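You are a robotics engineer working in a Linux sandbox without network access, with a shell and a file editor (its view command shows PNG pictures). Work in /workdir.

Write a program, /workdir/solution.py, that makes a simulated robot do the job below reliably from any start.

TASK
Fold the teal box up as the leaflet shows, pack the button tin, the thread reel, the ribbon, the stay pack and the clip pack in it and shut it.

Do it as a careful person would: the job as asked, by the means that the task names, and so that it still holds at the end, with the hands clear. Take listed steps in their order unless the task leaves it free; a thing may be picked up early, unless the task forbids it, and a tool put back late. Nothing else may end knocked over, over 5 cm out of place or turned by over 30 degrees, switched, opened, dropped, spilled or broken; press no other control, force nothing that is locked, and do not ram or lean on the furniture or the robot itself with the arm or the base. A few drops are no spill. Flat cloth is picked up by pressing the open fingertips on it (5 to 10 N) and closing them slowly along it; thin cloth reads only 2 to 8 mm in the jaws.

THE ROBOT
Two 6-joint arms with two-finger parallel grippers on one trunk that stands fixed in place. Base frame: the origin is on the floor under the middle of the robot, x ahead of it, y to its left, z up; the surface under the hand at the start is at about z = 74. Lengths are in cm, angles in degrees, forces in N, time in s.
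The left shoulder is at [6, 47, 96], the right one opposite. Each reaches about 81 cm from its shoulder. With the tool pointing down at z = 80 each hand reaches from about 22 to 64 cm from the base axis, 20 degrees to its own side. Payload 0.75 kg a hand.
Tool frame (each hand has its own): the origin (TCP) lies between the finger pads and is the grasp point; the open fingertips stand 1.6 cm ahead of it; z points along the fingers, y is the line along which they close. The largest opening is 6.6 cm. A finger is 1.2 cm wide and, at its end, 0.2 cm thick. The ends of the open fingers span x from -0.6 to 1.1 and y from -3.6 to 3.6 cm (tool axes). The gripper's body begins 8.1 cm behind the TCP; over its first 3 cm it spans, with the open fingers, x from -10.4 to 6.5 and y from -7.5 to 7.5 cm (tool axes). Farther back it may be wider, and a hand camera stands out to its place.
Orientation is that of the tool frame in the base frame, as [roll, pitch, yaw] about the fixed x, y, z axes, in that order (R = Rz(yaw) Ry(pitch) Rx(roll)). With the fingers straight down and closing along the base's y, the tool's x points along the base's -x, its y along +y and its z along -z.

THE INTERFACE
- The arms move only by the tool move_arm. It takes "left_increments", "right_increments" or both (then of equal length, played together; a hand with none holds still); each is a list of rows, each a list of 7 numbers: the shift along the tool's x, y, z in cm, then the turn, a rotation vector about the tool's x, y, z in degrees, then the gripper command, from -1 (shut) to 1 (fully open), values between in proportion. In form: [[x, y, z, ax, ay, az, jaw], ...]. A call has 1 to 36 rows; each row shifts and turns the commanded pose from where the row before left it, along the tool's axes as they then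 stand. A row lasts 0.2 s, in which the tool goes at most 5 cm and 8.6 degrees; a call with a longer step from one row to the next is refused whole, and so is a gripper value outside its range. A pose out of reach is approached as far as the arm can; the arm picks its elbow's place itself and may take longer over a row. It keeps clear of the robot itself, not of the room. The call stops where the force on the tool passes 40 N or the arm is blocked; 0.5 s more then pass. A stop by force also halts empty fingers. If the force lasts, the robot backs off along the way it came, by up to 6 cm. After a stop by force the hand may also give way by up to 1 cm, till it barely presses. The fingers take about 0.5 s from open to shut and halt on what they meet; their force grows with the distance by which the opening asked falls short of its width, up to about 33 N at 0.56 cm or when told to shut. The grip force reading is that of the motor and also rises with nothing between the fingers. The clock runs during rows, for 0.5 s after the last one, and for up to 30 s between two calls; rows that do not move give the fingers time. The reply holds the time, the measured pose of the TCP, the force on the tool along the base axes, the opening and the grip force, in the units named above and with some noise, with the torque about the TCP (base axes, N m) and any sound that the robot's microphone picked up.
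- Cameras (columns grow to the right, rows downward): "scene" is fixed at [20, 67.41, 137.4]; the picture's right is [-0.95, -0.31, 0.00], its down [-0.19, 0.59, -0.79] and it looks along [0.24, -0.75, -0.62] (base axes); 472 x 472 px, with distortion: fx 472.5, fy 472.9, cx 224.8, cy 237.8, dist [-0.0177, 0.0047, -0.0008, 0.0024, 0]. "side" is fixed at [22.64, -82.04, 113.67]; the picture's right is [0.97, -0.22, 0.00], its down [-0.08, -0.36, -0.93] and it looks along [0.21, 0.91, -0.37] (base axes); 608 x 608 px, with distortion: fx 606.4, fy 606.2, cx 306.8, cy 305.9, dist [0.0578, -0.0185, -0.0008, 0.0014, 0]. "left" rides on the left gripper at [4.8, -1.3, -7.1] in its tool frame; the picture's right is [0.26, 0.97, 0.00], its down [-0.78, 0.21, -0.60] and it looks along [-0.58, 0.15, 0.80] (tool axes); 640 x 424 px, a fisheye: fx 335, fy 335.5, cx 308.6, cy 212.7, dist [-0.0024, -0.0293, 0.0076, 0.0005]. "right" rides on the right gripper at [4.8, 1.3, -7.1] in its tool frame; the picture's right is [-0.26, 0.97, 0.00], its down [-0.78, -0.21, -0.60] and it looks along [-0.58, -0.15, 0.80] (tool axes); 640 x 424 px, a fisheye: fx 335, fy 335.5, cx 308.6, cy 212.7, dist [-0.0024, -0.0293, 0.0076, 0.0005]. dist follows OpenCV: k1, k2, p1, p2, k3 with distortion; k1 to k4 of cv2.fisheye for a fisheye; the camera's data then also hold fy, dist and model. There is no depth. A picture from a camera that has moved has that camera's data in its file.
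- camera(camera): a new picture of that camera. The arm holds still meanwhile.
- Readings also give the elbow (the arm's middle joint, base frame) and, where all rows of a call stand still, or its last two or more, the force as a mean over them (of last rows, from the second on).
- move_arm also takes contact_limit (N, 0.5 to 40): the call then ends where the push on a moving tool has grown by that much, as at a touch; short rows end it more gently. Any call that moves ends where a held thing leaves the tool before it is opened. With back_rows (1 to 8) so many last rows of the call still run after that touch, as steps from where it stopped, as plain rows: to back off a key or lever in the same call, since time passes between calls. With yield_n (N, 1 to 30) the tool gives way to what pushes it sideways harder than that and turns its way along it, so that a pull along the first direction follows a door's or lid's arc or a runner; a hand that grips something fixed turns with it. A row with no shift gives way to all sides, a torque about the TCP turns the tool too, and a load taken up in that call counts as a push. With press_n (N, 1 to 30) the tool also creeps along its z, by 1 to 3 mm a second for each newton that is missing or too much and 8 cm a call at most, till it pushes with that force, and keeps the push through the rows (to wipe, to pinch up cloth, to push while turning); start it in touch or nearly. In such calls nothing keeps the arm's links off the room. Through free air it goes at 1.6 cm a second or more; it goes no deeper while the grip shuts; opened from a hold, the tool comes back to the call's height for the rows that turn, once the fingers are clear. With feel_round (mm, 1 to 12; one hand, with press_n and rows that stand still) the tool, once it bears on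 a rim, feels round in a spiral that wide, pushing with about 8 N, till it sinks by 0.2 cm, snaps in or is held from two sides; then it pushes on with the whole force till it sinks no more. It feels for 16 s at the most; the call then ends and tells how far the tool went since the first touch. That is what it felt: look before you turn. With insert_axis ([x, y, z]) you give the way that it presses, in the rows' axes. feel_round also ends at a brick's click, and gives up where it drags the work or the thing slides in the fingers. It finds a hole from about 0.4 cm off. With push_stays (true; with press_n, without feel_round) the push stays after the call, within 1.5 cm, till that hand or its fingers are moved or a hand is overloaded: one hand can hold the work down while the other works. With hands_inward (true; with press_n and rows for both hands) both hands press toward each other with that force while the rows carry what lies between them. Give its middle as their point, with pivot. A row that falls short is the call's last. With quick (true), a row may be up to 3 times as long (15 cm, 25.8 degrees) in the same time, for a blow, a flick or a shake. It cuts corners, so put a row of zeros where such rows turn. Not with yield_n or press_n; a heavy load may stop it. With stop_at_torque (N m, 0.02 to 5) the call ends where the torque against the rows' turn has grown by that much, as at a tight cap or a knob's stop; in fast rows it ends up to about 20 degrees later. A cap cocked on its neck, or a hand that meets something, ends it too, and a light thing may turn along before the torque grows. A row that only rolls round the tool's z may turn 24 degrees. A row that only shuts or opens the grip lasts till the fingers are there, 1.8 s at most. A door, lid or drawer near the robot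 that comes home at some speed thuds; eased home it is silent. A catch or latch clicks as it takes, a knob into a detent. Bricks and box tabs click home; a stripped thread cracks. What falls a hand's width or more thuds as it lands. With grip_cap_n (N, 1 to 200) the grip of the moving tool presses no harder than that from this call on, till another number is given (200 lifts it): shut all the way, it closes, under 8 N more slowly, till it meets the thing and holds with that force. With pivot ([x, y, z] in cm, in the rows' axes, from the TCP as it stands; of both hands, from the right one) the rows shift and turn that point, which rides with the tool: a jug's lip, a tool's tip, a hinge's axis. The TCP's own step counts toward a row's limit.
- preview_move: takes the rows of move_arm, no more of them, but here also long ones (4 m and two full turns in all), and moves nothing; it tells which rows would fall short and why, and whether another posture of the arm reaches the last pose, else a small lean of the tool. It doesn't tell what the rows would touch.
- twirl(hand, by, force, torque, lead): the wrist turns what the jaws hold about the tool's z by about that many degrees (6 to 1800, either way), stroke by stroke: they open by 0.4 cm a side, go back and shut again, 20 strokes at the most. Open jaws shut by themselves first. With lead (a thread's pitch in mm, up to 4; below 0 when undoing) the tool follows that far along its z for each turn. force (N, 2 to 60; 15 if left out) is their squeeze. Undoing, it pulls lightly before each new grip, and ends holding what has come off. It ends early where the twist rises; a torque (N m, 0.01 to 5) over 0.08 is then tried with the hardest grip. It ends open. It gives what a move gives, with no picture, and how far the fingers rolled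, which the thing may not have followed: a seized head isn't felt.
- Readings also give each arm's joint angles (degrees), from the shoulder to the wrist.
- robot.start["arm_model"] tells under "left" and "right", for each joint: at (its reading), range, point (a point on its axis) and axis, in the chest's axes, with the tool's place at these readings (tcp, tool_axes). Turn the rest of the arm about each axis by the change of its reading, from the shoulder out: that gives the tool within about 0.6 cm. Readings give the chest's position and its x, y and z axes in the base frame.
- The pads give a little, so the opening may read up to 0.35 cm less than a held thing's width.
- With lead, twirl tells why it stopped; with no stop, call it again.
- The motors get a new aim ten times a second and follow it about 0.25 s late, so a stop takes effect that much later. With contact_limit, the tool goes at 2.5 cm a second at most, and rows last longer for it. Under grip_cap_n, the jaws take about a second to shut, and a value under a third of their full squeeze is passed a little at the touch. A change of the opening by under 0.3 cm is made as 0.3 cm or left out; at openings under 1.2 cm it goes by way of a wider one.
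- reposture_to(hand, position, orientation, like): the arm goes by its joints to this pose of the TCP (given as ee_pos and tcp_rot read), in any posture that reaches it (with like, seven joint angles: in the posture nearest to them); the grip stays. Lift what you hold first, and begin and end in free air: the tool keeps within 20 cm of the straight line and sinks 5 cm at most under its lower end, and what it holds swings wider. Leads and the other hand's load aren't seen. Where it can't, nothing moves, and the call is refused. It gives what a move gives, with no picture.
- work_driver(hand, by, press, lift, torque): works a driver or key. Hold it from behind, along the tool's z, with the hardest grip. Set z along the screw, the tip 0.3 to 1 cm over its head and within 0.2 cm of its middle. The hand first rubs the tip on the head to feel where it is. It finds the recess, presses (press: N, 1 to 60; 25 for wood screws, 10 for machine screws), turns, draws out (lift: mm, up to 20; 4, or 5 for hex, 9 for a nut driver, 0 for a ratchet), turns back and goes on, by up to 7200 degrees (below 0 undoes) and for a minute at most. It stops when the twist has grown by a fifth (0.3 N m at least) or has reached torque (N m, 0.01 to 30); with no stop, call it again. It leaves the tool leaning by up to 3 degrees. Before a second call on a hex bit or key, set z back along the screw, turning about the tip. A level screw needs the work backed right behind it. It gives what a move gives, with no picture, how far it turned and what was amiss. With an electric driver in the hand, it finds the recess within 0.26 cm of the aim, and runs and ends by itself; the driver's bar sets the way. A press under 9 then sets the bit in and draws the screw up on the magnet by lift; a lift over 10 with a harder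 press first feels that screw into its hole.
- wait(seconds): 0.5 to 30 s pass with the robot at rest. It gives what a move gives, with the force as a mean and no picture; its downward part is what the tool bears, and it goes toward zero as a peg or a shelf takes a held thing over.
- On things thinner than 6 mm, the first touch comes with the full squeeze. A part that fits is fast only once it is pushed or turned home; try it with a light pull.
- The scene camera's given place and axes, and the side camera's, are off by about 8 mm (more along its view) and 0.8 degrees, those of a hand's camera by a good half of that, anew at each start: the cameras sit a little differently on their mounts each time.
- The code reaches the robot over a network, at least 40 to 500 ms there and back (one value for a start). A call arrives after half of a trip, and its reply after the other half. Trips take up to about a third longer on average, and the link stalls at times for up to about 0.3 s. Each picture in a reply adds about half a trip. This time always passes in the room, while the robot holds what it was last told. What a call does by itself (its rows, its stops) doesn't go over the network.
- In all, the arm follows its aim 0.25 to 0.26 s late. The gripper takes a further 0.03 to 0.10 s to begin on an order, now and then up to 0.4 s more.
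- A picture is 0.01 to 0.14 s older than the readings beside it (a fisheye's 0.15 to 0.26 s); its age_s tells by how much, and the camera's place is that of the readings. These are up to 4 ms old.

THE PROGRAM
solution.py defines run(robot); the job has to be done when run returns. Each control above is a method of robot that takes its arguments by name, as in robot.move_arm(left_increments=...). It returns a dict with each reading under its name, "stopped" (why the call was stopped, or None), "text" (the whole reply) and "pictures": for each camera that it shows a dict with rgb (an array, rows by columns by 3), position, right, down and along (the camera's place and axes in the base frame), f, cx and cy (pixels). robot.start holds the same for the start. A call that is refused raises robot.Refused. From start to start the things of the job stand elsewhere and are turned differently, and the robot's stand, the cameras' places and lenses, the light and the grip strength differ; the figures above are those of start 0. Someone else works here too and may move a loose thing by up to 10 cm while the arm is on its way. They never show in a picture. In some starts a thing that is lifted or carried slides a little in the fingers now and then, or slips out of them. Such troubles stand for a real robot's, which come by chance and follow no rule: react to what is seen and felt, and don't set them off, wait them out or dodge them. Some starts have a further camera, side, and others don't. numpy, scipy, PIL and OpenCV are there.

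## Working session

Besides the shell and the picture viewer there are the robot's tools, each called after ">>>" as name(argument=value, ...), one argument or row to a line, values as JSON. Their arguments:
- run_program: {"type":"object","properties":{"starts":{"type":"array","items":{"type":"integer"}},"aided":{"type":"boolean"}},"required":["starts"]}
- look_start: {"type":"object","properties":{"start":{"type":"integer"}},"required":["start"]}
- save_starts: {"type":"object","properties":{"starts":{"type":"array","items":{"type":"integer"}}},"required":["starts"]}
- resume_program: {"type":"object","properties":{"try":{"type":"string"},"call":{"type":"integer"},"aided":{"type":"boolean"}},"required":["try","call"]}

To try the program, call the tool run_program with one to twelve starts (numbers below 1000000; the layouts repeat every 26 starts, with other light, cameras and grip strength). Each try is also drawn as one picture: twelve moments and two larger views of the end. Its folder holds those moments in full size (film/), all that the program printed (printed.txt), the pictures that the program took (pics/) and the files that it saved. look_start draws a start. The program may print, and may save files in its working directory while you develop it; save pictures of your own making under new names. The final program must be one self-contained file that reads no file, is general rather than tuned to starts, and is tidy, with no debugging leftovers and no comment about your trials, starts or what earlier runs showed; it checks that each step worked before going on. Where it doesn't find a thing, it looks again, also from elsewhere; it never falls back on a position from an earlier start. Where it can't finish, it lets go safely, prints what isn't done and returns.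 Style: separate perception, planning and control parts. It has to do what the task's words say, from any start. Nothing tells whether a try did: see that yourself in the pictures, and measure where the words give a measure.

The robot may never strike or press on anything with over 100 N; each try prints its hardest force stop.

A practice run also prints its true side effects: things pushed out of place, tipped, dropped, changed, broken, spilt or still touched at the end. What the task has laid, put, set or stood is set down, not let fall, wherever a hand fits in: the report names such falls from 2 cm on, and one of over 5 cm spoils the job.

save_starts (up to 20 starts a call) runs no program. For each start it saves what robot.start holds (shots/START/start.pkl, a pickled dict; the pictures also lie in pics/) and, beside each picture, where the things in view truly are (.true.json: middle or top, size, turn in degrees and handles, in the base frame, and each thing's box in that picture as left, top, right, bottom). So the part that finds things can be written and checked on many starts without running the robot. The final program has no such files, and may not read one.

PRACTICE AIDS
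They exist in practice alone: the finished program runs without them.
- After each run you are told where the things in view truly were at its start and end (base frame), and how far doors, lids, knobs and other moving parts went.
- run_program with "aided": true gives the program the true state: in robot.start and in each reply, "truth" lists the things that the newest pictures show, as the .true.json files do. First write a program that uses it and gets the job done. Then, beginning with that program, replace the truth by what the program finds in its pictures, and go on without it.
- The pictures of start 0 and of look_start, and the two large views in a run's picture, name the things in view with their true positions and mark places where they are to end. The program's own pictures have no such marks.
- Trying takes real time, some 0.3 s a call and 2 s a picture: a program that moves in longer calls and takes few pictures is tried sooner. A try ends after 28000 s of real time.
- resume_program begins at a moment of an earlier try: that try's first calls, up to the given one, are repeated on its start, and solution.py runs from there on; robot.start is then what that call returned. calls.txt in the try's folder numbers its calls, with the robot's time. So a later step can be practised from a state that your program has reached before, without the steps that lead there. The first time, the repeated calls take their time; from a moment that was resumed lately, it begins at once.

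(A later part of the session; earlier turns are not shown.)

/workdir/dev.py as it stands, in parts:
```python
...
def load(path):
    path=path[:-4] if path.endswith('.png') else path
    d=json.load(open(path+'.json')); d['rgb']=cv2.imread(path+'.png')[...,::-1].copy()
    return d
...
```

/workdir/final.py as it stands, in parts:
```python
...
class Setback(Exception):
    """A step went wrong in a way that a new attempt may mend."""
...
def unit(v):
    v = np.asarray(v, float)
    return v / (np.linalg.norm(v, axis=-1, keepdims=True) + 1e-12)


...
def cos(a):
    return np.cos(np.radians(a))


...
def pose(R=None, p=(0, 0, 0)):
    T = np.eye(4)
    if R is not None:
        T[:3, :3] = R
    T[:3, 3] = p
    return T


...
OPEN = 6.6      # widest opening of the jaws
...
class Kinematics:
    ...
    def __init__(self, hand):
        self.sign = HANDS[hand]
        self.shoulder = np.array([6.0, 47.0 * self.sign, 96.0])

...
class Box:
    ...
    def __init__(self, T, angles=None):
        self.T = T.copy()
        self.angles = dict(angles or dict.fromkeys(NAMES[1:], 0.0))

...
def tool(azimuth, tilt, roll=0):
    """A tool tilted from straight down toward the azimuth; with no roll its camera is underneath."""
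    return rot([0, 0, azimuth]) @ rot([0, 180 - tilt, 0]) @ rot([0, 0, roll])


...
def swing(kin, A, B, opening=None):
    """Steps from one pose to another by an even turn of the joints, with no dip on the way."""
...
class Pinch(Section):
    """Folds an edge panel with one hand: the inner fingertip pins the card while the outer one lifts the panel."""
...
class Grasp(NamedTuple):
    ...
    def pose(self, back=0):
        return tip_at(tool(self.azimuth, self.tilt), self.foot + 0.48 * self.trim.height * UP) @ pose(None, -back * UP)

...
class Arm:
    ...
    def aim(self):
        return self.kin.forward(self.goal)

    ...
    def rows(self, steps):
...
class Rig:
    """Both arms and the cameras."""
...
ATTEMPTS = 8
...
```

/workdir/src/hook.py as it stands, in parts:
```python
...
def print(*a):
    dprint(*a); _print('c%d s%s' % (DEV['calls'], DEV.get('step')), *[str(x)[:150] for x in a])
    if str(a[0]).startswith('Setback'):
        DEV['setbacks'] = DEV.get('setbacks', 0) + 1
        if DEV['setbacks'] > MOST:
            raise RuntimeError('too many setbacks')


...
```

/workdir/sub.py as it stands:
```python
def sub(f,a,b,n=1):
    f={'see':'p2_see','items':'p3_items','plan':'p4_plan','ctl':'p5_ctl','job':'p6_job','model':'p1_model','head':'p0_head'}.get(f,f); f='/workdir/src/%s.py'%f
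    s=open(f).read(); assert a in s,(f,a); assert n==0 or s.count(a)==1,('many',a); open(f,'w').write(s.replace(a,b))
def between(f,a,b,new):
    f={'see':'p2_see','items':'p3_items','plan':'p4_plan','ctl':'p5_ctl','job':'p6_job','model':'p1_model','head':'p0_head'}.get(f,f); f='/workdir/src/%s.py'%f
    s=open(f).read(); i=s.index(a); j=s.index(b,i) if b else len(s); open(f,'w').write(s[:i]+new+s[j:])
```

```bash
cd /workdir; cp -r src src_bak_073; python3 - <<'P'
from sub import sub
sub('model', '''        d = np.linalg.norm(w)
        if d > self.UPPER + self.FORE - 0.05:
            raise Setback("a place is out of reach")
        rise = np.degrees(np.arcsin(w[2] / d))
''', '''        d = min(np.linalg.norm(w), self.UPPER + self.FORE - 0.05)
        if np.linalg.norm(w) > d + 0.5:
            raise Setback("a place is out of reach")
        rise = np.degrees(np.arcsin(unit(w)[2]))
''')
sub('plan', '''    def __init__(self, box, fold, angle, farthest=3.2):
        super().__init__(box, fold.point, fold.inward, fold.turn)
        self.length, self.angle = fold.length, angle
        self.pin = min(farthest, OPEN - 0.55 - fold.length * cos(angle))
''', '''    def __init__(self, box, fold, angle, farthest, overloads):
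        super().__init__(box, fold.point, fold.inward, fold.turn)
        self.length, self.angle = fold.length, angle
        self.pin = min(farthest, OPEN - 0.55 - fold.length * cos(angle))
        self.weights = max(27 - 2.5 * overloads, 19), 19      # on the pin, for a low panel and a high one
''')
sub('plan', "np.interp(angle, (22, 42), (27, 19))", "np.interp(angle, (22, 42), self.weights)")
sub('ctl', '''        self.robot, self.reply, self.clicks = robot, dict(robot.start), 0
''', '''        self.robot, self.reply = robot, dict(robot.start)
        self.clicks = 0         # clicks heard so far
        self.overloads = 0      # stops by force in the present step
''')
sub('ctl', '''        return reply

    def play(self, steps, **options):''', '''        self.overloads += "force" in (reply.get("stopped") or "")
        return reply

    def play(self, steps, **options):''')
sub('job', '''        self.doubts = []
        for attempt in range(ATTEMPTS):''', '''        self.doubts, self.rig.overloads = [], 0
        for attempt in range(ATTEMPTS):''')
sub('job', "Pinch(self.box, fold, angle, 4.5 if standing else 3.2)", "Pinch(self.box, fold, angle, 4.5 if standing else 3.2, self.rig.overloads)")
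P
cat src/p[0-9]*.py > final.py; awk 'length>120{print FILENAME": "FNR": "length}' final.py; diff final.py solution.py | grep -c '^<'
python3 - <<'P'
import pickle,glob,collections
c=collections.Counter()
for f in ['runs/069_start122/log.pkl','runs/068_start112/log.pkl']:
    for e in pickle.load(open('/workdir/'+f,'rb')):
        if e[0]=='call': c[(e[2],str(e[3].get('stopped','-'))[:70])]+=1
print(*c.items(),sep='\n')
exec(open('/workdir/final.py').read())
for n in ('218','6','22'):
    s=pickle.load(open('/workdir/shots/%s/start.pkl'%n,'rb'))
    class R: start=s
    rig=Rig(R); a=rig.arms[0]
    st=swing(a.kin,a.aim(),pose(tool(-50,25),(35,10,90)),OPEN); print(n,len(st),np.round(a.rows(st)[:2],1).tolist())
P
```

```text
12
(('camera', 'None'), 195)
(('reposture_to', 'None'), 22)
(('move_arm', 'None'), 710)
(('move_arm', 'stopped in row 17 (left hand): the force on the tool passed its limit '), 1)
(('wait', 'None'), 8)
(('move_arm', 'stopped in row 21 (left hand): the held thing left the tool; the comma'), 2)
(('move_arm', 'stopped in row 16 (left hand): the force on the tool passed its limit '), 1)
(('move_arm', 'stopped in row 26 (left hand): the held thing left the tool; the comma'), 1)
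218 9 [[-1.7, -0.4, -0.3, 4.3, -2.9, 5.3, 1.0], [-1.5, -0.1, 1.8, 2.1, -2.0, 5.4, 1.0]]
6 9 [[-1.7, -0.1, -0.7, 4.3, -2.9, 5.4, 1.0], [-1.5, 0.2, 1.6, 2.1, -1.9, 5.4, 1.0]]
22 8 [[-1.1, -0.1, -1.2, 4.3, -3.6, 6.1, 1.0], [-0.7, 0.4, 1.2, 2.1, -2.4, 6.1, 1.0]]
```

```bash
cd /workdir; cp final.py solution.py; python3 -m py_compile solution.py && md5sum solution.py
```

```text
29258345af7245f318dfa8afb2593044  solution.py
```

>>> run_program(
  starts=[228,230,312,417,522,654,786,917,1048,1179,1311,1453],
)

```text
start 228: the program ran to its end; ended at 1008 s after 484 calls; force stops 0; side effects: none; picture: runs/075_start228/film.png
truly, at the start (base frame, cm): teal box middle [41.8, 0.3, 74.1], turned 9.0 degrees; button tin middle [35.8, -24.6, 75.9], turned -99.0 degrees; teal box inside top [41.8, 0.4, 74.3], turned 9.0 degrees; thread reel middle [34.5, -33.1, 76.3], turned -99.0 degrees; ribbon middle [44.2, -25.9, 75.7], turned -99.0 degrees; stay pack middle [43.1, -34.2, 75.8], turned -9.0 degrees; clip pack middle [52.3, -29.3, 75.9], turned -99.0 degrees; teal box left side middle [30.0, -1.6, 74.1], turned to 0.0 degrees (shut 90.0, open 0.0); teal box left back ear middle [28.5, 8.1, 74.1], turned to 0.0 degrees (shut 90.0, open 0.0); teal box left front ear middle [31.7, -11.7, 74.1], turned to -0.0 degrees (shut 90.0, open 0.0); teal box back wall middle [40.3, 10.1, 74.1], turned to -0.0 degrees (shut 90.0, open 0.0); teal box front wall middle [43.4, -9.5, 74.1], turned to -0.0 degrees (shut 90.0, open 0.0); teal box wall top middle [43.8, -12.1, 74.1], turned to -0.0 degrees (shut 90.0, open 0.0); teal box left lid wing middle [28.0, 17.9, 74.1], turned to 0.0 degrees (shut 90.0, open 0.0); teal box inner wall middle [44.2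, -14.6, 74.1], turned to 0.0 degrees (shut 90.0, open 0.0); teal box lid middle [38.8, 19.4, 74.1], turned to 0.0 degrees (shut 90.0, open 0.0)
truly, at the end (base frame, cm): teal box middle [39.6, 2.5, 74.1], turned -1.0 degrees; button tin middle [36.0, 5.9, 75.4], turned -95.0 degrees; teal box inside top [39.6, 2.6, 74.3], turned -1.0 degrees; thread reel middle [44.0, 0.3, 75.8], turned -80.0 degrees; ribbon middle [42.7, 5.9, 75.2], turned -98.0 degrees; stay pack middle [39.3, 0.1, 75.3], turned 89.0 degrees; clip pack middle [34.5, 0.5, 75.4], turned -92.0 degrees; teal box wall top middle [39.4, -4.9, 78.7], turned to 83.1 degrees (shut 90.0, open 0.0); teal box left front ear middle [32.6, -4.7, 76.4], turned to 89.6 degrees (shut 90.0, open 0.0); teal box front wall middle [39.4, -5.2, 76.4], turned to 89.4 degrees (shut 90.0, open 0.0); teal box inner wall middle [39.4, -4.5, 76.5], turned to 95.9 degrees (shut 90.0, open 0.0); teal box lid flap middle [39.4, -4.0, 76.5], turned to 85.7 degrees (shut 90.0, open 0.0); trim board middle [43.6, -30.0, 74.4], turned -99.0 degrees; teal box left back ear middle [32.6, 10.0, 76.4], turned to 89.4 degrees (shut 90.0, open 0.0); teal box right front ear middle [46.2, -5.0, 76.4], turned to 89.6 degrees (shut 90.0, open 0.0); teal box left side middle [29.9, 2.7, 76.4], turned to 89.6 degrees (shut 90.0, open 0.0)
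truly, parts that move: teal box left side turns from 90 (shut) to 0 (open) degrees: 0 at the start, 0 to 148.4 on the way, 89.6 at the end; teal box left back ear turns from 90 (shut) to 0 (open) degrees: 0 at the start, -29.5 to 142.1 on the way, 89.4 at the end; teal box left front ear turns from 90 (shut) to 0 (open) degrees: -0 at the start, -29.2 to 142.4 on the way, 89.6 at the end; teal box back wall turns from 90 (shut) to 0 (open) degrees: -0 at the start, -2.5 to 90.6 on the way, 87.3 at the end; teal box front wall turns from 90 (shut) to 0 (open) degrees: -0 at the start, -1.5 to 90.4 on the way, 89.4 at the end; teal box wall top turns from 90 (shut) to 0 (open) degrees: -0 at the start, -0 to 96.9 on the way, 83.1 at the end; teal box left lid wing turns from 90 (shut) to 0 (open) degrees: 0 at the start, 0 to 159.7 on the way, 92.5 at the end; teal box inner wall turns from 90 (shut) to 0 (open) degrees: 0 at the start, 0 to 109.6 on the way, 95.9 at the end
Setback: the box has left its place

start 230: the program ran to its end; ended at 1044 s after 462 calls; force stops 0; side effects: none; picture: runs/075_start230/film.png
truly, at the start (base frame, cm): teal box middle [49.5, 2.2, 74.1], turned -8.0 degrees; button tin middle [39.0, -27.1, 75.9], turned -79.0 degrees; teal box inside top [49.5, 2.4, 74.3], turned -8.0 degrees; thread reel middle [40.7, -35.5, 76.3], turned -79.0 degrees; ribbon middle [47.3, -25.4, 75.7], turned -79.0 degrees; stay pack middle [49.2, -33.6, 75.8], turned 11.0 degrees; clip pack middle [56.1, -25.8, 75.9], turned -79.0 degrees; teal box left front ear middle [36.4, -6.3, 74.1], turned to -0.0 degrees (shut 90.0, open 0.0); teal box left side middle [37.7, 3.8, 74.1], turned to 0.0 degrees (shut 90.0, open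 0.0); teal box left back ear middle [39.0, 13.6, 74.1], turned to 0.0 degrees (shut 90.0, open 0.0); teal box front wall middle [48.2, -7.6, 74.1], turned to -0.0 degrees (shut 90.0, open 0.0); teal box wall top middle [47.8, -10.2, 74.1], turned to -0.0 degrees (shut 90.0, open 0.0); teal box inner wall middle [47.5, -12.7, 74.1], turned to 0.0 degrees (shut 90.0, open 0.0); teal box back wall middle [50.8, 12.0, 74.1], turned to -0.0 degrees (shut 90.0, open 0.0); trim board middle [48.1, -29.5, 74.4], turned -79.0 degrees; teal box left lid wing middle [41.3, 23.1, 74.1], turned to 0.0 degrees (shut 90.0, open 0.0)
truly, at the end (base frame, cm): teal box middle [39.3, 2.7, 74.1], turned 0.0 degrees; button tin middle [35.5, 5.8, 75.4], turned -73.0 degrees; teal box inside top [39.3, 2.9, 74.3], turned 0.0 degrees; thread reel middle [43.9, 0.6, 75.8], turned -61.0 degrees; ribbon middle [42.6, 6.0, 75.2], turned -80.0 degrees; stay pack middle [39.2, 0.6, 75.3], turned 90.0 degrees; clip pack middle [34.5, 0.8, 75.4], turned -90.0 degrees; teal box wall top middle [39.2, -4.6, 78.7], turned to 83.0 degrees (shut 90.0, open 0.0); teal box left front ear middle [32.4, -4.6, 76.5], turned to 89.6 degrees (shut 90.0, open 0.0); teal box front wall middle [39.2, -4.9, 76.4], turned to 89.4 degrees (shut 90.0, open 0.0); teal box lid flap middle [39.2, -3.8, 77.3], turned to 88.0 degrees (shut 90.0, open 0.0); teal box inner wall middle [39.2, -4.2, 76.5], turned to 96.0 degrees (shut 90.0, open 0.0); teal box left back ear middle [32.2, 10.1, 76.4], turned to 89.3 degrees (shut 90.0, open 0.0); teal box right front ear middle [46.0, -4.6, 76.4], turned to 89.6 degrees (shut 90.0, open 0.0); trim board middle [48.1, -29.5, 74.4], turned -79.0 degrees; teal box left lid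 wing middle [30.1, 3.2, 77.2], turned to 90.1 degrees (shut 90.0, open 0.0)
truly, parts that move: teal box left front ear turns from 90 (shut) to 0 (open) degrees: -0 at the start, -27.4 to 142.7 on the way, 89.6 at the end; teal box left side turns from 90 (shut) to 0 (open) degrees: 0 at the start, 0 to 146 on the way, 88.8 at the end; teal box left back ear turns from 90 (shut) to 0 (open) degrees: 0 at the start, -27.4 to 141.8 on the way, 89.3 at the end; teal box front wall turns from 90 (shut) to 0 (open) degrees: -0 at the start, -2.4 to 89.9 on the way, 89.4 at the end; teal box wall top turns from 90 (shut) to 0 (open) degrees: -0 at the start, -0.1 to 97.5 on the way, 83 at the end; teal box inner wall turns from 90 (shut) to 0 (open) degrees: 0 at the start, 0 to 109.8 on the way, 96 at the end; teal box back wall turns from 90 (shut) to 0 (open) degrees: -0 at the start, -3.8 to 90.6 on the way, 87 at the end; teal box left lid wing turns from 90 (shut) to 0 (open) degrees: 0 at the start, 0 to 155.5 on the way, 90.1 at the end
Setback: the stay pack isn't between the fingers

start 312: the program ran to its end; ended at 1036 s after 485 calls; force stops 0; side effects: none; picture: runs/075_start312/film.png
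truly, at the start (base frame, cm): teal box middle [41.4, 3.3, 74.1], turned 11.0 degrees; button tin middle [41.2, -24.9, 75.9], turned -100.0 degrees; teal box inside top [41.4, 3.4, 74.3], turned 11.0 degrees; thread reel middle [39.8, -33.4, 76.3], turned -100.0 degrees; ribbon middle [49.6, -26.4, 75.7], turned -100.0 degrees; stay pack middle [48.4, -34.7, 75.8], turned -10.0 degrees; clip pack middle [57.6, -29.9, 75.9], turned -100.0 degrees; teal box left side middle [29.7, 0.9, 74.1], turned to 0.0 degrees (shut 90.0, open 0.0); teal box left front ear middle [31.7, -9.1, 74.1], turned to -0.0 degrees (shut 90.0, open 0.0); teal box left back ear middle [27.8, 10.6, 74.1], turned to 0.0 degrees (shut 90.0, open 0.0); teal box front wall middle [43.3, -6.5, 74.1], turned to -0.0 degrees (shut 90.0, open 0.0); teal box wall top middle [43.9, -9.0, 74.1], turned to -0.0 degrees (shut 90.0, open 0.0); teal box inner wall middle [44.4, -11.5, 74.1], turned to 0.0 degrees (shut 90.0, open 0.0); teal box back wall middle [39.4, 13.0, 74.1], turned to -0.0 degrees (shut 90.0, open 0.0); trim board middle [48.9, -30.5, 74.4], turned -100.0 degrees; teal box left lid wing middle [26.8, 20.3, 74.1], turned to 0.0 degrees (shut 90.0, open 0.0)
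truly, at the end (base frame, cm): teal box middle [39.9, 2.3, 74.1], turned -1.0 degrees; button tin middle [36.1, 5.4, 75.4], turned -95.0 degrees; teal box inside top [39.9, 2.5, 74.3], turned -1.0 degrees; thread reel middle [44.7, 0.2, 75.8], turned -80.0 degrees; ribbon middle [43.2, 5.7, 75.2], turned -99.0 degrees; stay pack middle [39.9, 0.3, 75.3], turned 89.0 degrees; clip pack middle [35.1, 0.6, 75.4], turned -91.0 degrees; teal box wall top middle [39.7, -5.0, 78.7], turned to 83.0 degrees (shut 90.0, open 0.0); teal box left front ear middle [32.9, -4.9, 76.4], turned to 89.6 degrees (shut 90.0, open 0.0); teal box front wall middle [39.7, -5.4, 76.4], turned to 89.4 degrees (shut 90.0, open 0.0); teal box inner wall middle [39.7, -4.7, 76.5], turned to 96.0 degrees (shut 90.0, open 0.0); teal box lid flap middle [39.8, -4.2, 76.8], turned to 86.6 degrees (shut 90.0, open 0.0); teal box left back ear middle [32.9, 9.8, 76.4], turned to 89.4 degrees (shut 90.0, open 0.0); teal box right front ear middle [46.6, -5.2, 76.4], turned to 89.6 degrees (shut 90.0, open 0.0); teal box left side middle [30.2, 2.5, 76.4], turned to 89.6 degrees (shut 90.0, open 0.0); teal box left lid wing middle [30.7, 2.9, 76.9], turned to 91.6 degrees (shut 90.0, open 0.0)
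truly, parts that move: teal box left side turns from 90 (shut) to 0 (open) degrees: 0 at the start, 0 to 149 on the way, 89.6 at the end; teal box left front ear turns from 90 (shut) to 0 (open) degrees: -0 at the start, -29.2 to 141.8 on the way, 89.6 at the end; teal box left back ear turns from 90 (shut) to 0 (open) degrees: 0 at the start, -29.7 to 142 on the way, 89.4 at the end; teal box front wall turns from 90 (shut) to 0 (open) degrees: -0 at the start, -1.5 to 89.9 on the way, 89.4 at the end; teal box wall top turns from 90 (shut) to 0 (open) degrees: -0 at the start, -0.1 to 97.6 on the way, 83 at the end; teal box inner wall turns from 90 (shut) to 0 (open) degrees: 0 at the start, 0 to 109.6 on the way, 96 at the end; teal box back wall turns from 90 (shut) to 0 (open) degrees: -0 at the start, -3 to 90.6 on the way, 87.2 at the end; teal box left lid wing turns from 90 (shut) to 0 (open) degrees: 0 at the start, 0 to 158.1 on the way, 91.6 at the end
Setback: the box has left its place

start 417: the program ran to its end; ended at 1078 s after 484 calls; force stops 1, the hardest at 40 N; side effects: none; picture: runs/075_start417/film.png
truly, at the start (base frame, cm): teal box middle [39.9, 4.3, 74.1], turned -2.0 degrees; button tin middle [37.5, -25.7, 75.9], turned -111.0 degrees; teal box inside top [39.9, 4.5, 74.3], turned -2.0 degrees; thread reel middle [34.4, -33.7, 76.3], turned -111.0 degrees; ribbon middle [45.5, -28.7, 75.7], turned -111.0 degrees; stay pack middle [42.6, -36.6, 75.8], turned -21.0 degrees; clip pack middle [52.6, -33.8, 75.9], turned -111.0 degrees; teal box left front ear middle [27.6, -5.4, 74.1], turned to -0.0 degrees (shut 90.0, open 0.0); teal box left side middle [28.0, 4.7, 74.1], turned to 0.0 degrees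 (shut 90.0, open 0.0); teal box front wall middle [39.5, -5.6, 74.1], turned to -0.0 degrees (shut 90.0, open 0.0); teal box wall top middle [39.4, -8.2, 74.1], turned to -0.0 degrees (shut 90.0, open 0.0); teal box inner wall middle [39.3, -10.8, 74.1], turned to 0.0 degrees (shut 90.0, open 0.0); teal box left back ear middle [28.4, 14.6, 74.1], turned to 0.0 degrees (shut 90.0, open 0.0); teal box back wall middle [40.2, 14.2, 74.1], turned to -0.0 degrees (shut 90.0, open 0.0); teal box right front ear middle [51.4, -6.3, 74.1], turned to -0.0 degrees (shut 90.0, open 0.0); teal box right side middle [51.8, 3.8, 74.1], turned to 0.0 degrees (shut 90.0, open 0.0)
truly, at the end (base frame, cm): teal box middle [39.5, 2.3, 74.1], turned -2.0 degrees; button tin middle [35.9, 5.8, 75.4], turned -107.0 degrees; teal box inside top [39.5, 2.5, 74.3], turned -2.0 degrees; thread reel middle [44.0, 0.1, 75.8], turned -91.0 degrees; ribbon middle [42.7, 5.9, 75.2], turned -111.0 degrees; stay pack middle [39.2, 0.2, 75.3], turned -92.0 degrees; clip pack middle [34.6, 0.3, 75.4], turned -92.0 degrees; teal box wall top middle [39.3, -5.0, 78.7], turned to 82.4 degrees (shut 90.0, open 0.0); teal box left front ear middle [32.5, -4.8, 76.4], turned to 89.6 degrees (shut 90.0, open 0.0); teal box front wall middle [39.3, -5.3, 76.4], turned to 89.4 degrees (shut 90.0, open 0.0); teal box lid flap middle [39.3, -4.2, 77.0], turned to 87.2 degrees (shut 90.0, open 0.0); teal box inner wall middle [39.3, -4.6, 76.5], turned to 96.6 degrees (shut 90.0, open 0.0); teal box left back ear middle [32.6, 9.9, 76.4], turned to 89.3 degrees (shut 90.0, open 0.0); trim board middle [43.9, -32.6, 74.4], turned -111.0 degrees; teal box right front ear middle [46.1, -5.2, 76.4], turned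 to 89.6 degrees (shut 90.0, open 0.0); teal box left lid wing middle [30.3, 3.0, 77.0], turned to 90.5 degrees (shut 90.0, open 0.0)
truly, parts that move: teal box left front ear turns from 90 (shut) to 0 (open) degrees: -0 at the start, -35.3 to 142.5 on the way, 89.6 at the end; teal box left side turns from 90 (shut) to 0 (open) degrees: 0 at the start, 0 to 148.5 on the way, 89.6 at the end; teal box front wall turns from 90 (shut) to 0 (open) degrees: -0 at the start, -2.5 to 90.5 on the way, 89.4 at the end; teal box wall top turns from 90 (shut) to 0 (open) degrees: -0 at the start, -0.1 to 96.6 on the way, 82.4 at the end; teal box inner wall turns from 90 (shut) to 0 (open) degrees: 0 at the start, 0 to 109.7 on the way, 96.6 at the end; teal box left back ear turns from 90 (shut) to 0 (open) degrees: 0 at the start, -35.2 to 141.8 on the way, 89.3 at the end; teal box back wall turns from 90 (shut) to 0 (open) degrees: -0 at the start, -2.9 to 90.6 on the way, 87.1 at the end; teal box right front ear turns from 90 (shut) to 0 (open) degrees: -0 at the start, -26.6 to 141.3 on the way, 89.6 at the end
Setback: stopped in row 16 (left hand): the force on the tool passed its limit at 40 N (the readings are from after the stop); the commanded pose is now the measured one

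start 522: the program ran to its end; ended at 1151 s after 518 calls; force stops 0; side effects: none; picture: runs/075_start522/film.png
truly, at the start (base frame, cm): teal box middle [46.4, 1.4, 74.1], turned -21.0 degrees; button tin middle [38.0, -25.8, 75.9], turned -107.0 degrees; teal box inside top [46.5, 1.6, 74.3], turned -21.0 degrees; thread reel middle [35.5, -34.0, 76.3], turned -107.0 degrees; ribbon middle [46.1, -28.2, 75.7], turned -107.0 degrees; stay pack middle [43.9, -36.3, 75.8], turned -17.0 degrees; clip pack middle [53.6, -32.8, 75.9], turned -107.0 degrees; trim board middle [44.9, -32.3, 74.4], turned -107.0 degrees; teal box left front ear middle [31.6, -3.7, 74.1], turned to -0.0 degrees (shut 90.0, open 0.0); teal box left side middle [35.3, 5.8, 74.1], turned to 0.0 degrees (shut 90.0, open 0.0); teal box front wall middle [42.8, -7.8, 74.1], turned to -0.0 degrees (shut 90.0, open 0.0); teal box wall top middle [41.9, -10.2, 74.1], turned to -0.0 degrees (shut 90.0, open 0.0); teal box inner wall middle [40.9, -12.6, 74.1], turned to 0.0 degrees (shut 90.0, open 0.0); teal box left back ear middle [38.9, 14.9, 74.1], turned to 0.0 degrees (shut 90.0, open 0.0); teal box back wall middle [50.0, 10.7, 74.1], turned to -0.0 degrees (shut 90.0, open 0.0); teal box right front ear middle [53.8, -12.4, 74.1], turned to -0.0 degrees (shut 90.0, open 0.0)
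truly, at the end (base frame, cm): teal box middle [40.1, 3.4, 74.1], turned 0.0 degrees; button tin middle [36.4, 6.8, 75.4], turned -102.0 degrees; teal box inside top [40.1, 3.6, 74.3], turned 0.0 degrees; thread reel middle [44.7, 1.2, 75.8], turned -89.0 degrees; ribbon middle [43.4, 6.9, 75.2], turned -107.0 degrees; stay pack middle [40.0, 1.2, 75.3], turned -90.0 degrees; clip pack middle [35.4, 1.4, 75.4], turned -90.0 degrees; teal box wall top middle [40.0, -4.0, 78.7], turned to 82.6 degrees (shut 90.0, open 0.0); teal box left front ear middle [33.2, -3.9, 76.4], turned to 89.6 degrees (shut 90.0, open 0.0); teal box front wall middle [40.0, -4.3, 76.4], turned to 89.4 degrees (shut 90.0, open 0.0); teal box inner wall middle [40.0, -3.6, 76.5], turned to 96.4 degrees (shut 90.0, open 0.0); teal box lid flap middle [40.0, -3.1, 76.9], turned to 86.9 degrees (shut 90.0, open 0.0); teal box left back ear middle [33.0, 10.8, 76.4], turned to 89.4 degrees (shut 90.0, open 0.0); trim board middle [44.9, -32.3, 74.4], turned -107.0 degrees; teal box right front ear middle [46.8, -4.0, 76.4], turned to 89.6 degrees (shut 90.0, open 0.0); teal box left lid wing middle [30.9, 3.9, 77.0], turned to 91.6 degrees (shut 90.0, open 0.0)
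truly, parts that move: teal box left front ear turns from 90 (shut) to 0 (open) degrees: -0 at the start, -44.5 to 149.1 on the way, 89.6 at the end; teal box left side turns from 90 (shut) to 0 (open) degrees: 0 at the start, 0 to 150.6 on the way, 90 at the end; teal box front wall turns from 90 (shut) to 0 (open) degrees: -0 at the start, -1.2 to 90 on the way, 89.4 at the end; teal box wall top turns from 90 (shut) to 0 (open) degrees: -0 at the start, -0.1 to 97.6 on the way, 82.6 at the end; teal box inner wall turns from 90 (shut) to 0 (open) degrees: 0 at the start, 0 to 109.2 on the way, 96.4 at the end; teal box left back ear turns from 90 (shut) to 0 (open) degrees: 0 at the start, -44.5 to 150 on the way, 89.4 at the end; teal box back wall turns from 90 (shut) to 0 (open) degrees: -0 at the start, -3 to 90.6 on the way, 87.2 at the end; teal box right front ear turns from 90 (shut) to 0 (open) degrees: -0 at the start, -27.1 to 141.7 on the way, 89.6 at the end
Setback: the box has left its place
Setback: the box has left its place

start 654: the program ran to its end; ended at 980 s after 452 calls; force stops 0; side effects: none; picture: runs/075_start654/film.png
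truly, at the start (base frame, cm): teal box middle [42.2, 3.8, 74.1], turned 17.0 degrees; button tin middle [41.8, -24.3, 75.9], turned -82.0 degrees; teal box inside top [42.1, 3.9, 74.3], turned 17.0 degrees; thread reel middle [42.9, -32.8, 76.3], turned -82.0 degrees; ribbon middle [50.2, -23.2, 75.7], turned -82.0 degrees; stay pack middle [51.5, -31.5, 75.8], turned 8.0 degrees; clip pack middle [58.9, -24.2, 75.9], turned -82.0 degrees; teal box left side middle [30.8, 0.2, 74.1], turned to 0.0 degrees (shut 90.0, open 0.0); teal box left back ear middle [27.9, 9.6, 74.1], turned to 0.0 degrees (shut 90.0, open 0.0); teal box back wall middle [39.2, 13.2, 74.1], turned to -0.0 degrees (shut 90.0, open 0.0); trim board middle [50.7, -27.3, 74.4], turned -82.0 degrees; teal box left front ear middle [33.9, -9.5, 74.1], turned to -0.0 degrees (shut 90.0, open 0.0); teal box front wall middle [45.2, -5.7, 74.1], turned to -0.0 degrees (shut 90.0, open 0.0); teal box wall top middle [45.9, -8.2, 74.1], turned to -0.0 degrees (shut 90.0, open 0.0); teal box left lid wing middle [25.9, 19.2, 74.1], turned to 0.0 degrees (shut 90.0, open 0.0); teal box inner wall middle [46.7, -10.6, 74.1], turned to 0.0 degrees (shut 90.0, open 0.0)
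truly, at the end (base frame, cm): teal box middle [39.9, 2.9, 74.1], turned -1.0 degrees; button tin middle [36.3, 6.4, 75.4], turned -77.0 degrees; teal box inside top [39.9, 3.1, 74.3], turned -1.0 degrees; thread reel middle [44.8, 0.8, 75.8], turned -62.0 degrees; ribbon middle [43.1, 6.5, 75.2], turned -83.0 degrees; stay pack middle [39.8, 0.7, 75.3], turned 90.0 degrees; clip pack middle [35.1, 1.0, 75.4], turned -90.0 degrees; teal box left front ear middle [33.0, -4.4, 76.5], turned to 89.6 degrees (shut 90.0, open 0.0); teal box wall top middle [39.9, -4.5, 78.7], turned to 79.6 degrees (shut 90.0, open 0.0); teal box front wall middle [39.9, -4.8, 76.4], turned to 89.4 degrees (shut 90.0, open 0.0); teal box lid flap middle [39.9, -3.6, 77.2], turned to 87.8 degrees (shut 90.0, open 0.0); teal box inner wall middle [39.9, -4.1, 76.6], turned to 99.3 degrees (shut 90.0, open 0.0); teal box left back ear middle [32.9, 10.3, 76.4], turned to 89.3 degrees (shut 90.0, open 0.0); teal box right front ear middle [46.7, -4.5, 76.5], turned to 89.6 degrees (shut 90.0, open 0.0); teal box left lid wing middle [30.7, 3.4, 77.1], turned to 88.6 degrees (shut 90.0, open 0.0); teal box left side middle [30.3, 3.0, 76.4], turned to 89.0 degrees (shut 90.0, open 0.0)
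truly, parts that move: teal box left side turns from 90 (shut) to 0 (open) degrees: 0 at the start, 0 to 154.1 on the way, 89 at the end; teal box left back ear turns from 90 (shut) to 0 (open) degrees: 0 at the start, -56.1 to 156.8 on the way, 89.3 at the end; teal box back wall turns from 90 (shut) to 0 (open) degrees: -0 at the start, -3.1 to 90.6 on the way, 87.1 at the end; teal box left front ear turns from 90 (shut) to 0 (open) degrees: -0 at the start, -56.1 to 157.2 on the way, 89.6 at the end; teal box front wall turns from 90 (shut) to 0 (open) degrees: -0 at the start, -1.8 to 90 on the way, 89.4 at the end; teal box wall top turns from 90 (shut) to 0 (open) degrees: -0 at the start, -0.1 to 85.2 on the way, 79.6 at the end; teal box left lid wing turns from 90 (shut) to 0 (open) degrees: 0 at the start, 0 to 153.6 on the way, 88.6 at the end; teal box inner wall turns from 90 (shut) to 0 (open) degrees: 0 at the start, 0 to 110.8 on the way, 99.3 at the end

start 786: the program ran to its end; ended at 1048 s after 504 calls; force stops 0; side effects: none; picture: runs/075_start786/film.png
truly, at the start (base frame, cm): teal box middle [43.1, 1.8, 74.1], turned 4.0 degrees; button tin middle [38.5, -26.8, 75.9], turned -94.0 degrees; teal box inside top [43.1, 1.9, 74.3], turned 4.0 degrees; thread reel middle [37.9, -35.4, 76.3], turned -94.0 degrees; ribbon middle [47.0, -27.5, 75.7], turned -94.0 degrees; stay pack middle [46.6, -35.9, 75.8], turned -4.0 degrees; clip pack middle [55.3, -30.3, 75.9], turned -94.0 degrees; teal box left side middle [31.2, 0.9, 74.1], turned to 0.0 degrees (shut 90.0, open 0.0); teal box left front ear middle [32.0, -9.2, 74.1], turned to -0.0 degrees (shut 90.0, open 0.0); teal box left back ear middle [30.5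, 10.8, 74.1], turned to 0.0 degrees (shut 90.0, open 0.0); teal box front wall middle [43.8, -8.1, 74.1], turned to -0.0 degrees (shut 90.0, open 0.0); teal box wall top middle [44.0, -10.7, 74.1], turned to -0.0 degrees (shut 90.0, open 0.0); teal box inner wall middle [44.2, -13.3, 74.1], turned to 0.0 degrees (shut 90.0, open 0.0); teal box back wall middle [42.4, 11.7, 74.1], turned to -0.0 degrees (shut 90.0, open 0.0); trim board middle [46.7, -31.7, 74.4], turned -94.0 degrees; teal box left lid wing middle [30.8, 20.5, 74.1], turned to 0.0 degrees (shut 90.0, open 0.0)
truly, at the end (base frame, cm): teal box middle [38.6, 2.3, 74.1], turned -2.0 degrees; button tin middle [35.2, 5.6, 75.4], turned -91.0 degrees; teal box inside top [38.6, 2.5, 74.3], turned -2.0 degrees; thread reel middle [43.3, 0.1, 75.8], turned -76.0 degrees; ribbon middle [42.1, 5.7, 75.2], turned -96.0 degrees; stay pack middle [38.3, -0.3, 75.3], turned 88.0 degrees; clip pack middle [33.6, 0.4, 75.4], turned -92.0 degrees; teal box wall top middle [38.3, -5.0, 78.7], turned to 83.1 degrees (shut 90.0, open 0.0); teal box left front ear middle [31.5, -4.7, 76.4], turned to 89.6 degrees (shut 90.0, open 0.0); teal box front wall middle [38.3, -5.4, 76.4], turned to 89.4 degrees (shut 90.0, open 0.0); teal box inner wall middle [38.3, -4.6, 76.5], turned to 95.9 degrees (shut 90.0, open 0.0); teal box lid flap middle [38.3, -4.2, 76.7], turned to 86.3 degrees (shut 90.0, open 0.0); teal box left back ear middle [31.8, 9.9, 76.4], turned to 89.4 degrees (shut 90.0, open 0.0); teal box right front ear middle [45.1, -5.3, 76.4], turned to 89.6 degrees (shut 90.0, open 0.0); teal box left side middle [28.9, 2.7, 76.4], turned to 89.5 degrees (shut 90.0, open 0.0); teal box back wall middle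 [38.9, 10.1, 76.4], turned to 87.2 degrees (shut 90.0, open 0.0)
truly, parts that move: teal box left side turns from 90 (shut) to 0 (open) degrees: 0 at the start, 0 to 145.3 on the way, 89.5 at the end; teal box left front ear turns from 90 (shut) to 0 (open) degrees: -0 at the start, -25.4 to 142.1 on the way, 89.6 at the end; teal box left back ear turns from 90 (shut) to 0 (open) degrees: 0 at the start, -25.4 to 141.9 on the way, 89.4 at the end; teal box front wall turns from 90 (shut) to 0 (open) degrees: -0 at the start, -1.9 to 90.2 on the way, 89.4 at the end; teal box wall top turns from 90 (shut) to 0 (open) degrees: -0 at the start, -0.1 to 96.7 on the way, 83.1 at the end; teal box inner wall turns from 90 (shut) to 0 (open) degrees: 0 at the start, 0 to 109.3 on the way, 95.9 at the end; teal box back wall turns from 90 (shut) to 0 (open) degrees: -0 at the start, -2.2 to 90.6 on the way, 87.2 at the end; teal box left lid wing turns from 90 (shut) to 0 (open) degrees: 0 at the start, 0 to 160 on the way, 92.9 at the end
Setback: the box has left its place
Setback: the box has left its place

start 917: the program ran to its end; ended at 1153 s after 525 calls; force stops 1, the hardest at 43 N; side effects: none; picture: runs/075_start917/film.png
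truly, at the start (base frame, cm): teal box middle [46.4, 4.7, 74.1], turned -15.0 degrees; button tin middle [39.7, -25.8, 75.9], turned -84.0 degrees; teal box inside top [46.4, 4.9, 74.3], turned -15.0 degrees; thread reel middle [40.7, -34.3, 76.3], turned -84.0 degrees; ribbon middle [48.2, -24.9, 75.7], turned -84.0 degrees; stay pack middle [49.3, -33.2, 75.8], turned 6.0 degrees; clip pack middle [56.9, -26.1, 75.9], turned -84.0 degrees; teal box left side middle [34.8, 7.7, 74.1], turned to 0.0 degrees (shut 90.0, open 0.0); teal box left front ear middle [32.2, -2.1, 74.1], turned to -0.0 degrees (shut 90.0, open 0.0); trim board middle [48.7, -29.0, 74.4], turned -84.0 degrees; teal box front wall middle [43.8, -4.9, 74.1], turned to -0.0 degrees (shut 90.0, open 0.0); teal box left back ear middle [37.4, 17.3, 74.1], turned to 0.0 degrees (shut 90.0, open 0.0); teal box wall top middle [43.2, -7.4, 74.1], turned to -0.0 degrees (shut 90.0, open 0.0); teal box inner wall middle [42.5, -9.9, 74.1], turned to 0.0 degrees (shut 90.0, open 0.0); teal box back wall middle [48.9, 14.3, 74.1], turned to -0.0 degrees (shut 90.0, open 0.0); teal box left lid wing middle [40.8, 26.4, 74.1], turned to 0.0 degrees (shut 90.0, open 0.0)
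truly, at the end (base frame, cm): teal box middle [39.7, 2.6, 74.1], turned -1.0 degrees; button tin middle [36.0, 5.9, 75.4], turned -79.0 degrees; teal box inside top [39.7, 2.7, 74.3], turned -1.0 degrees; thread reel middle [44.3, 0.6, 75.8], turned -64.0 degrees; ribbon middle [43.0, 5.9, 75.2], turned -84.0 degrees; stay pack middle [39.4, 0.4, 75.3], turned 90.0 degrees; clip pack middle [34.4, 0.7, 75.4], turned -91.0 degrees; teal box wall top middle [39.5, -4.8, 78.7], turned to 84.1 degrees (shut 90.0, open 0.0); teal box left front ear middle [32.7, -4.6, 76.4], turned to 89.6 degrees (shut 90.0, open 0.0); teal box front wall middle [39.5, -5.1, 76.4], turned to 89.4 degrees (shut 90.0, open 0.0); teal box lid flap middle [39.5, -4.0, 77.1], turned to 87.5 degrees (shut 90.0, open 0.0); teal box inner wall middle [39.5, -4.4, 76.5], turned to 94.9 degrees (shut 90.0, open 0.0); teal box left back ear middle [32.7, 10.1, 76.4], turned to 89.4 degrees (shut 90.0, open 0.0); teal box right front ear middle [46.3, -4.9, 76.4], turned to 89.6 degrees (shut 90.0, open 0.0); teal box left lid wing middle [30.5, 3.2, 77.1], turned to 89.4 degrees (shut 90.0, open 0.0); teal box left side middle [30.0, 2.8, 76.4], turned to 89.8 degrees (shut 90.0, open 0.0)
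truly, parts that move: teal box left side turns from 90 (shut) to 0 (open) degrees: 0 at the start, 0 to 149.6 on the way, 89.8 at the end; teal box left front ear turns from 90 (shut) to 0 (open) degrees: -0 at the start, -38.5 to 150.4 on the way, 89.6 at the end; teal box front wall turns from 90 (shut) to 0 (open) degrees: -0 at the start, -2.7 to 90.4 on the way, 89.4 at the end; teal box left back ear turns from 90 (shut) to 0 (open) degrees: 0 at the start, -38.5 to 149.5 on the way, 89.4 at the end; teal box wall top turns from 90 (shut) to 0 (open) degrees: -0 at the start, -0.1 to 97.4 on the way, 84.1 at the end; teal box inner wall turns from 90 (shut) to 0 (open) degrees: 0 at the start, 0 to 109.3 on the way, 94.9 at the end; teal box back wall turns from 90 (shut) to 0 (open) degrees: -0 at the start, -2.3 to 90.6 on the way, 87.1 at the end; teal box left lid wing turns from 90 (shut) to 0 (open) degrees: 0 at the start, 0 to 157.9 on the way, 89.4 at the end
Setback: the box has left its place
Setback: the box has left its place
Setback: stopped in row 2 (right hand): the force on the tool passed its limit at 43 N (the readings are from after the stop); the commanded pose is now the measured one

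start 1048: the program ran to its end; ended at 982 s after 478 calls; force stops 1, the hardest at 40 N; side effects: none; picture: runs/075_start1048/film.png
truly, at the start (base frame, cm): teal box middle [45.8, 2.0, 74.1], turned 8.0 degrees; button tin middle [36.1, -24.1, 75.9], turned -89.0 degrees; teal box inside top [45.8, 2.2, 74.3], turned 8.0 degrees; thread reel middle [36.1, -32.7, 76.3], turned -89.0 degrees; ribbon middle [44.6, -24.0, 75.7], turned -89.0 degrees; stay pack middle [44.8, -32.4, 75.8], turned 1.0 degrees; clip pack middle [53.1, -26.1, 75.9], turned -89.0 degrees; teal box left side middle [34.1, 0.3, 74.1], turned to 0.0 degrees (shut 90.0, open 0.0); teal box left front ear middle [35.6, -9.8, 74.1], turned to -0.0 degrees (shut 90.0, open 0.0); teal box left back ear middle [32.6, 10.1, 74.1], turned to 0.0 degrees (shut 90.0, open 0.0); teal box front wall middle [47.3, -7.8, 74.1], turned to -0.0 degrees (shut 90.0, open 0.0); teal box wall top middle [47.7, -10.3, 74.1], turned to -0.0 degrees (shut 90.0, open 0.0); teal box back wall middle [44.4, 11.9, 74.1], turned to -0.0 degrees (shut 90.0, open 0.0); teal box inner wall middle [48.0, -12.8, 74.1], turned to 0.0 degrees (shut 90.0, open 0.0); teal box left lid wing middle [32.2, 19.9, 74.1], turned to 0.0 degrees (shut 90.0, open 0.0); trim board middle [44.6, -28.2, 74.4], turned -89.0 degrees
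truly, at the end (base frame, cm): teal box middle [39.1, 2.1, 74.1], turned -2.0 degrees; button tin middle [35.3, 5.6, 75.4], turned -86.0 degrees; teal box inside top [39.1, 2.3, 74.3], turned -2.0 degrees; thread reel middle [43.6, 0.0, 75.8], turned -70.0 degrees; ribbon middle [42.4, 5.6, 75.2], turned -91.0 degrees; stay pack middle [39.0, 0.1, 75.3], turned 89.0 degrees; clip pack middle [34.1, 0.1, 75.4], turned -92.0 degrees; teal box wall top middle [38.8, -5.3, 78.7], turned to 83.9 degrees (shut 90.0, open 0.0); teal box left front ear middle [32.0, -5.0, 76.4], turned to 89.6 degrees (shut 90.0, open 0.0); teal box front wall middle [38.8, -5.6, 76.4], turned to 89.4 degrees (shut 90.0, open 0.0); teal box lid flap middle [38.9, -4.4, 77.2], turned to 87.7 degrees (shut 90.0, open 0.0); teal box inner wall middle [38.9, -4.9, 76.5], turned to 95.2 degrees (shut 90.0, open 0.0); trim board middle [44.6, -28.2, 74.4], turned -89.0 degrees; teal box left back ear middle [32.1, 9.6, 76.4], turned to 89.3 degrees (shut 90.0, open 0.0); teal box right front ear middle [45.7, -5.4, 76.4], turned to 89.6 degrees (shut 90.0, open 0.0); teal box left lid wing middle [29.9, 2.8, 77.1], turned to 89.8 degrees (shut 90.0, open 0.0)
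truly, parts that move: teal box left side turns from 90 (shut) to 0 (open) degrees: 0 at the start, 0 to 149 on the way, 89.1 at the end; teal box left front ear turns from 90 (shut) to 0 (open) degrees: -0 at the start, -29.5 to 142.5 on the way, 89.6 at the end; teal box left back ear turns from 90 (shut) to 0 (open) degrees: 0 at the start, -29.9 to 143 on the way, 89.3 at the end; teal box front wall turns from 90 (shut) to 0 (open) degrees: -0 at the start, -3 to 90.5 on the way, 89.4 at the end; teal box wall top turns from 90 (shut) to 0 (open) degrees: -0 at the start, -0 to 97.3 on the way, 83.9 at the end; teal box back wall turns from 90 (shut) to 0 (open) degrees: -0 at the start, -4.7 to 90.6 on the way, 87.1 at the end; teal box inner wall turns from 90 (shut) to 0 (open) degrees: 0 at the start, 0 to 110.6 on the way, 95.2 at the end; teal box left lid wing turns from 90 (shut) to 0 (open) degrees: 0 at the start, 0 to 154.2 on the way, 89.8 at the end
Setback: stopped in row 4 (left hand): the force on the tool passed its limit at 40 N (the readings are from after the stop); the commanded pose is now the measured one
Setback: the box has left its place

start 1179: the program ran to its end; ended at 1067 s after 440 calls; force stops 0; side effects: none; picture: runs/075_start1179/film.png
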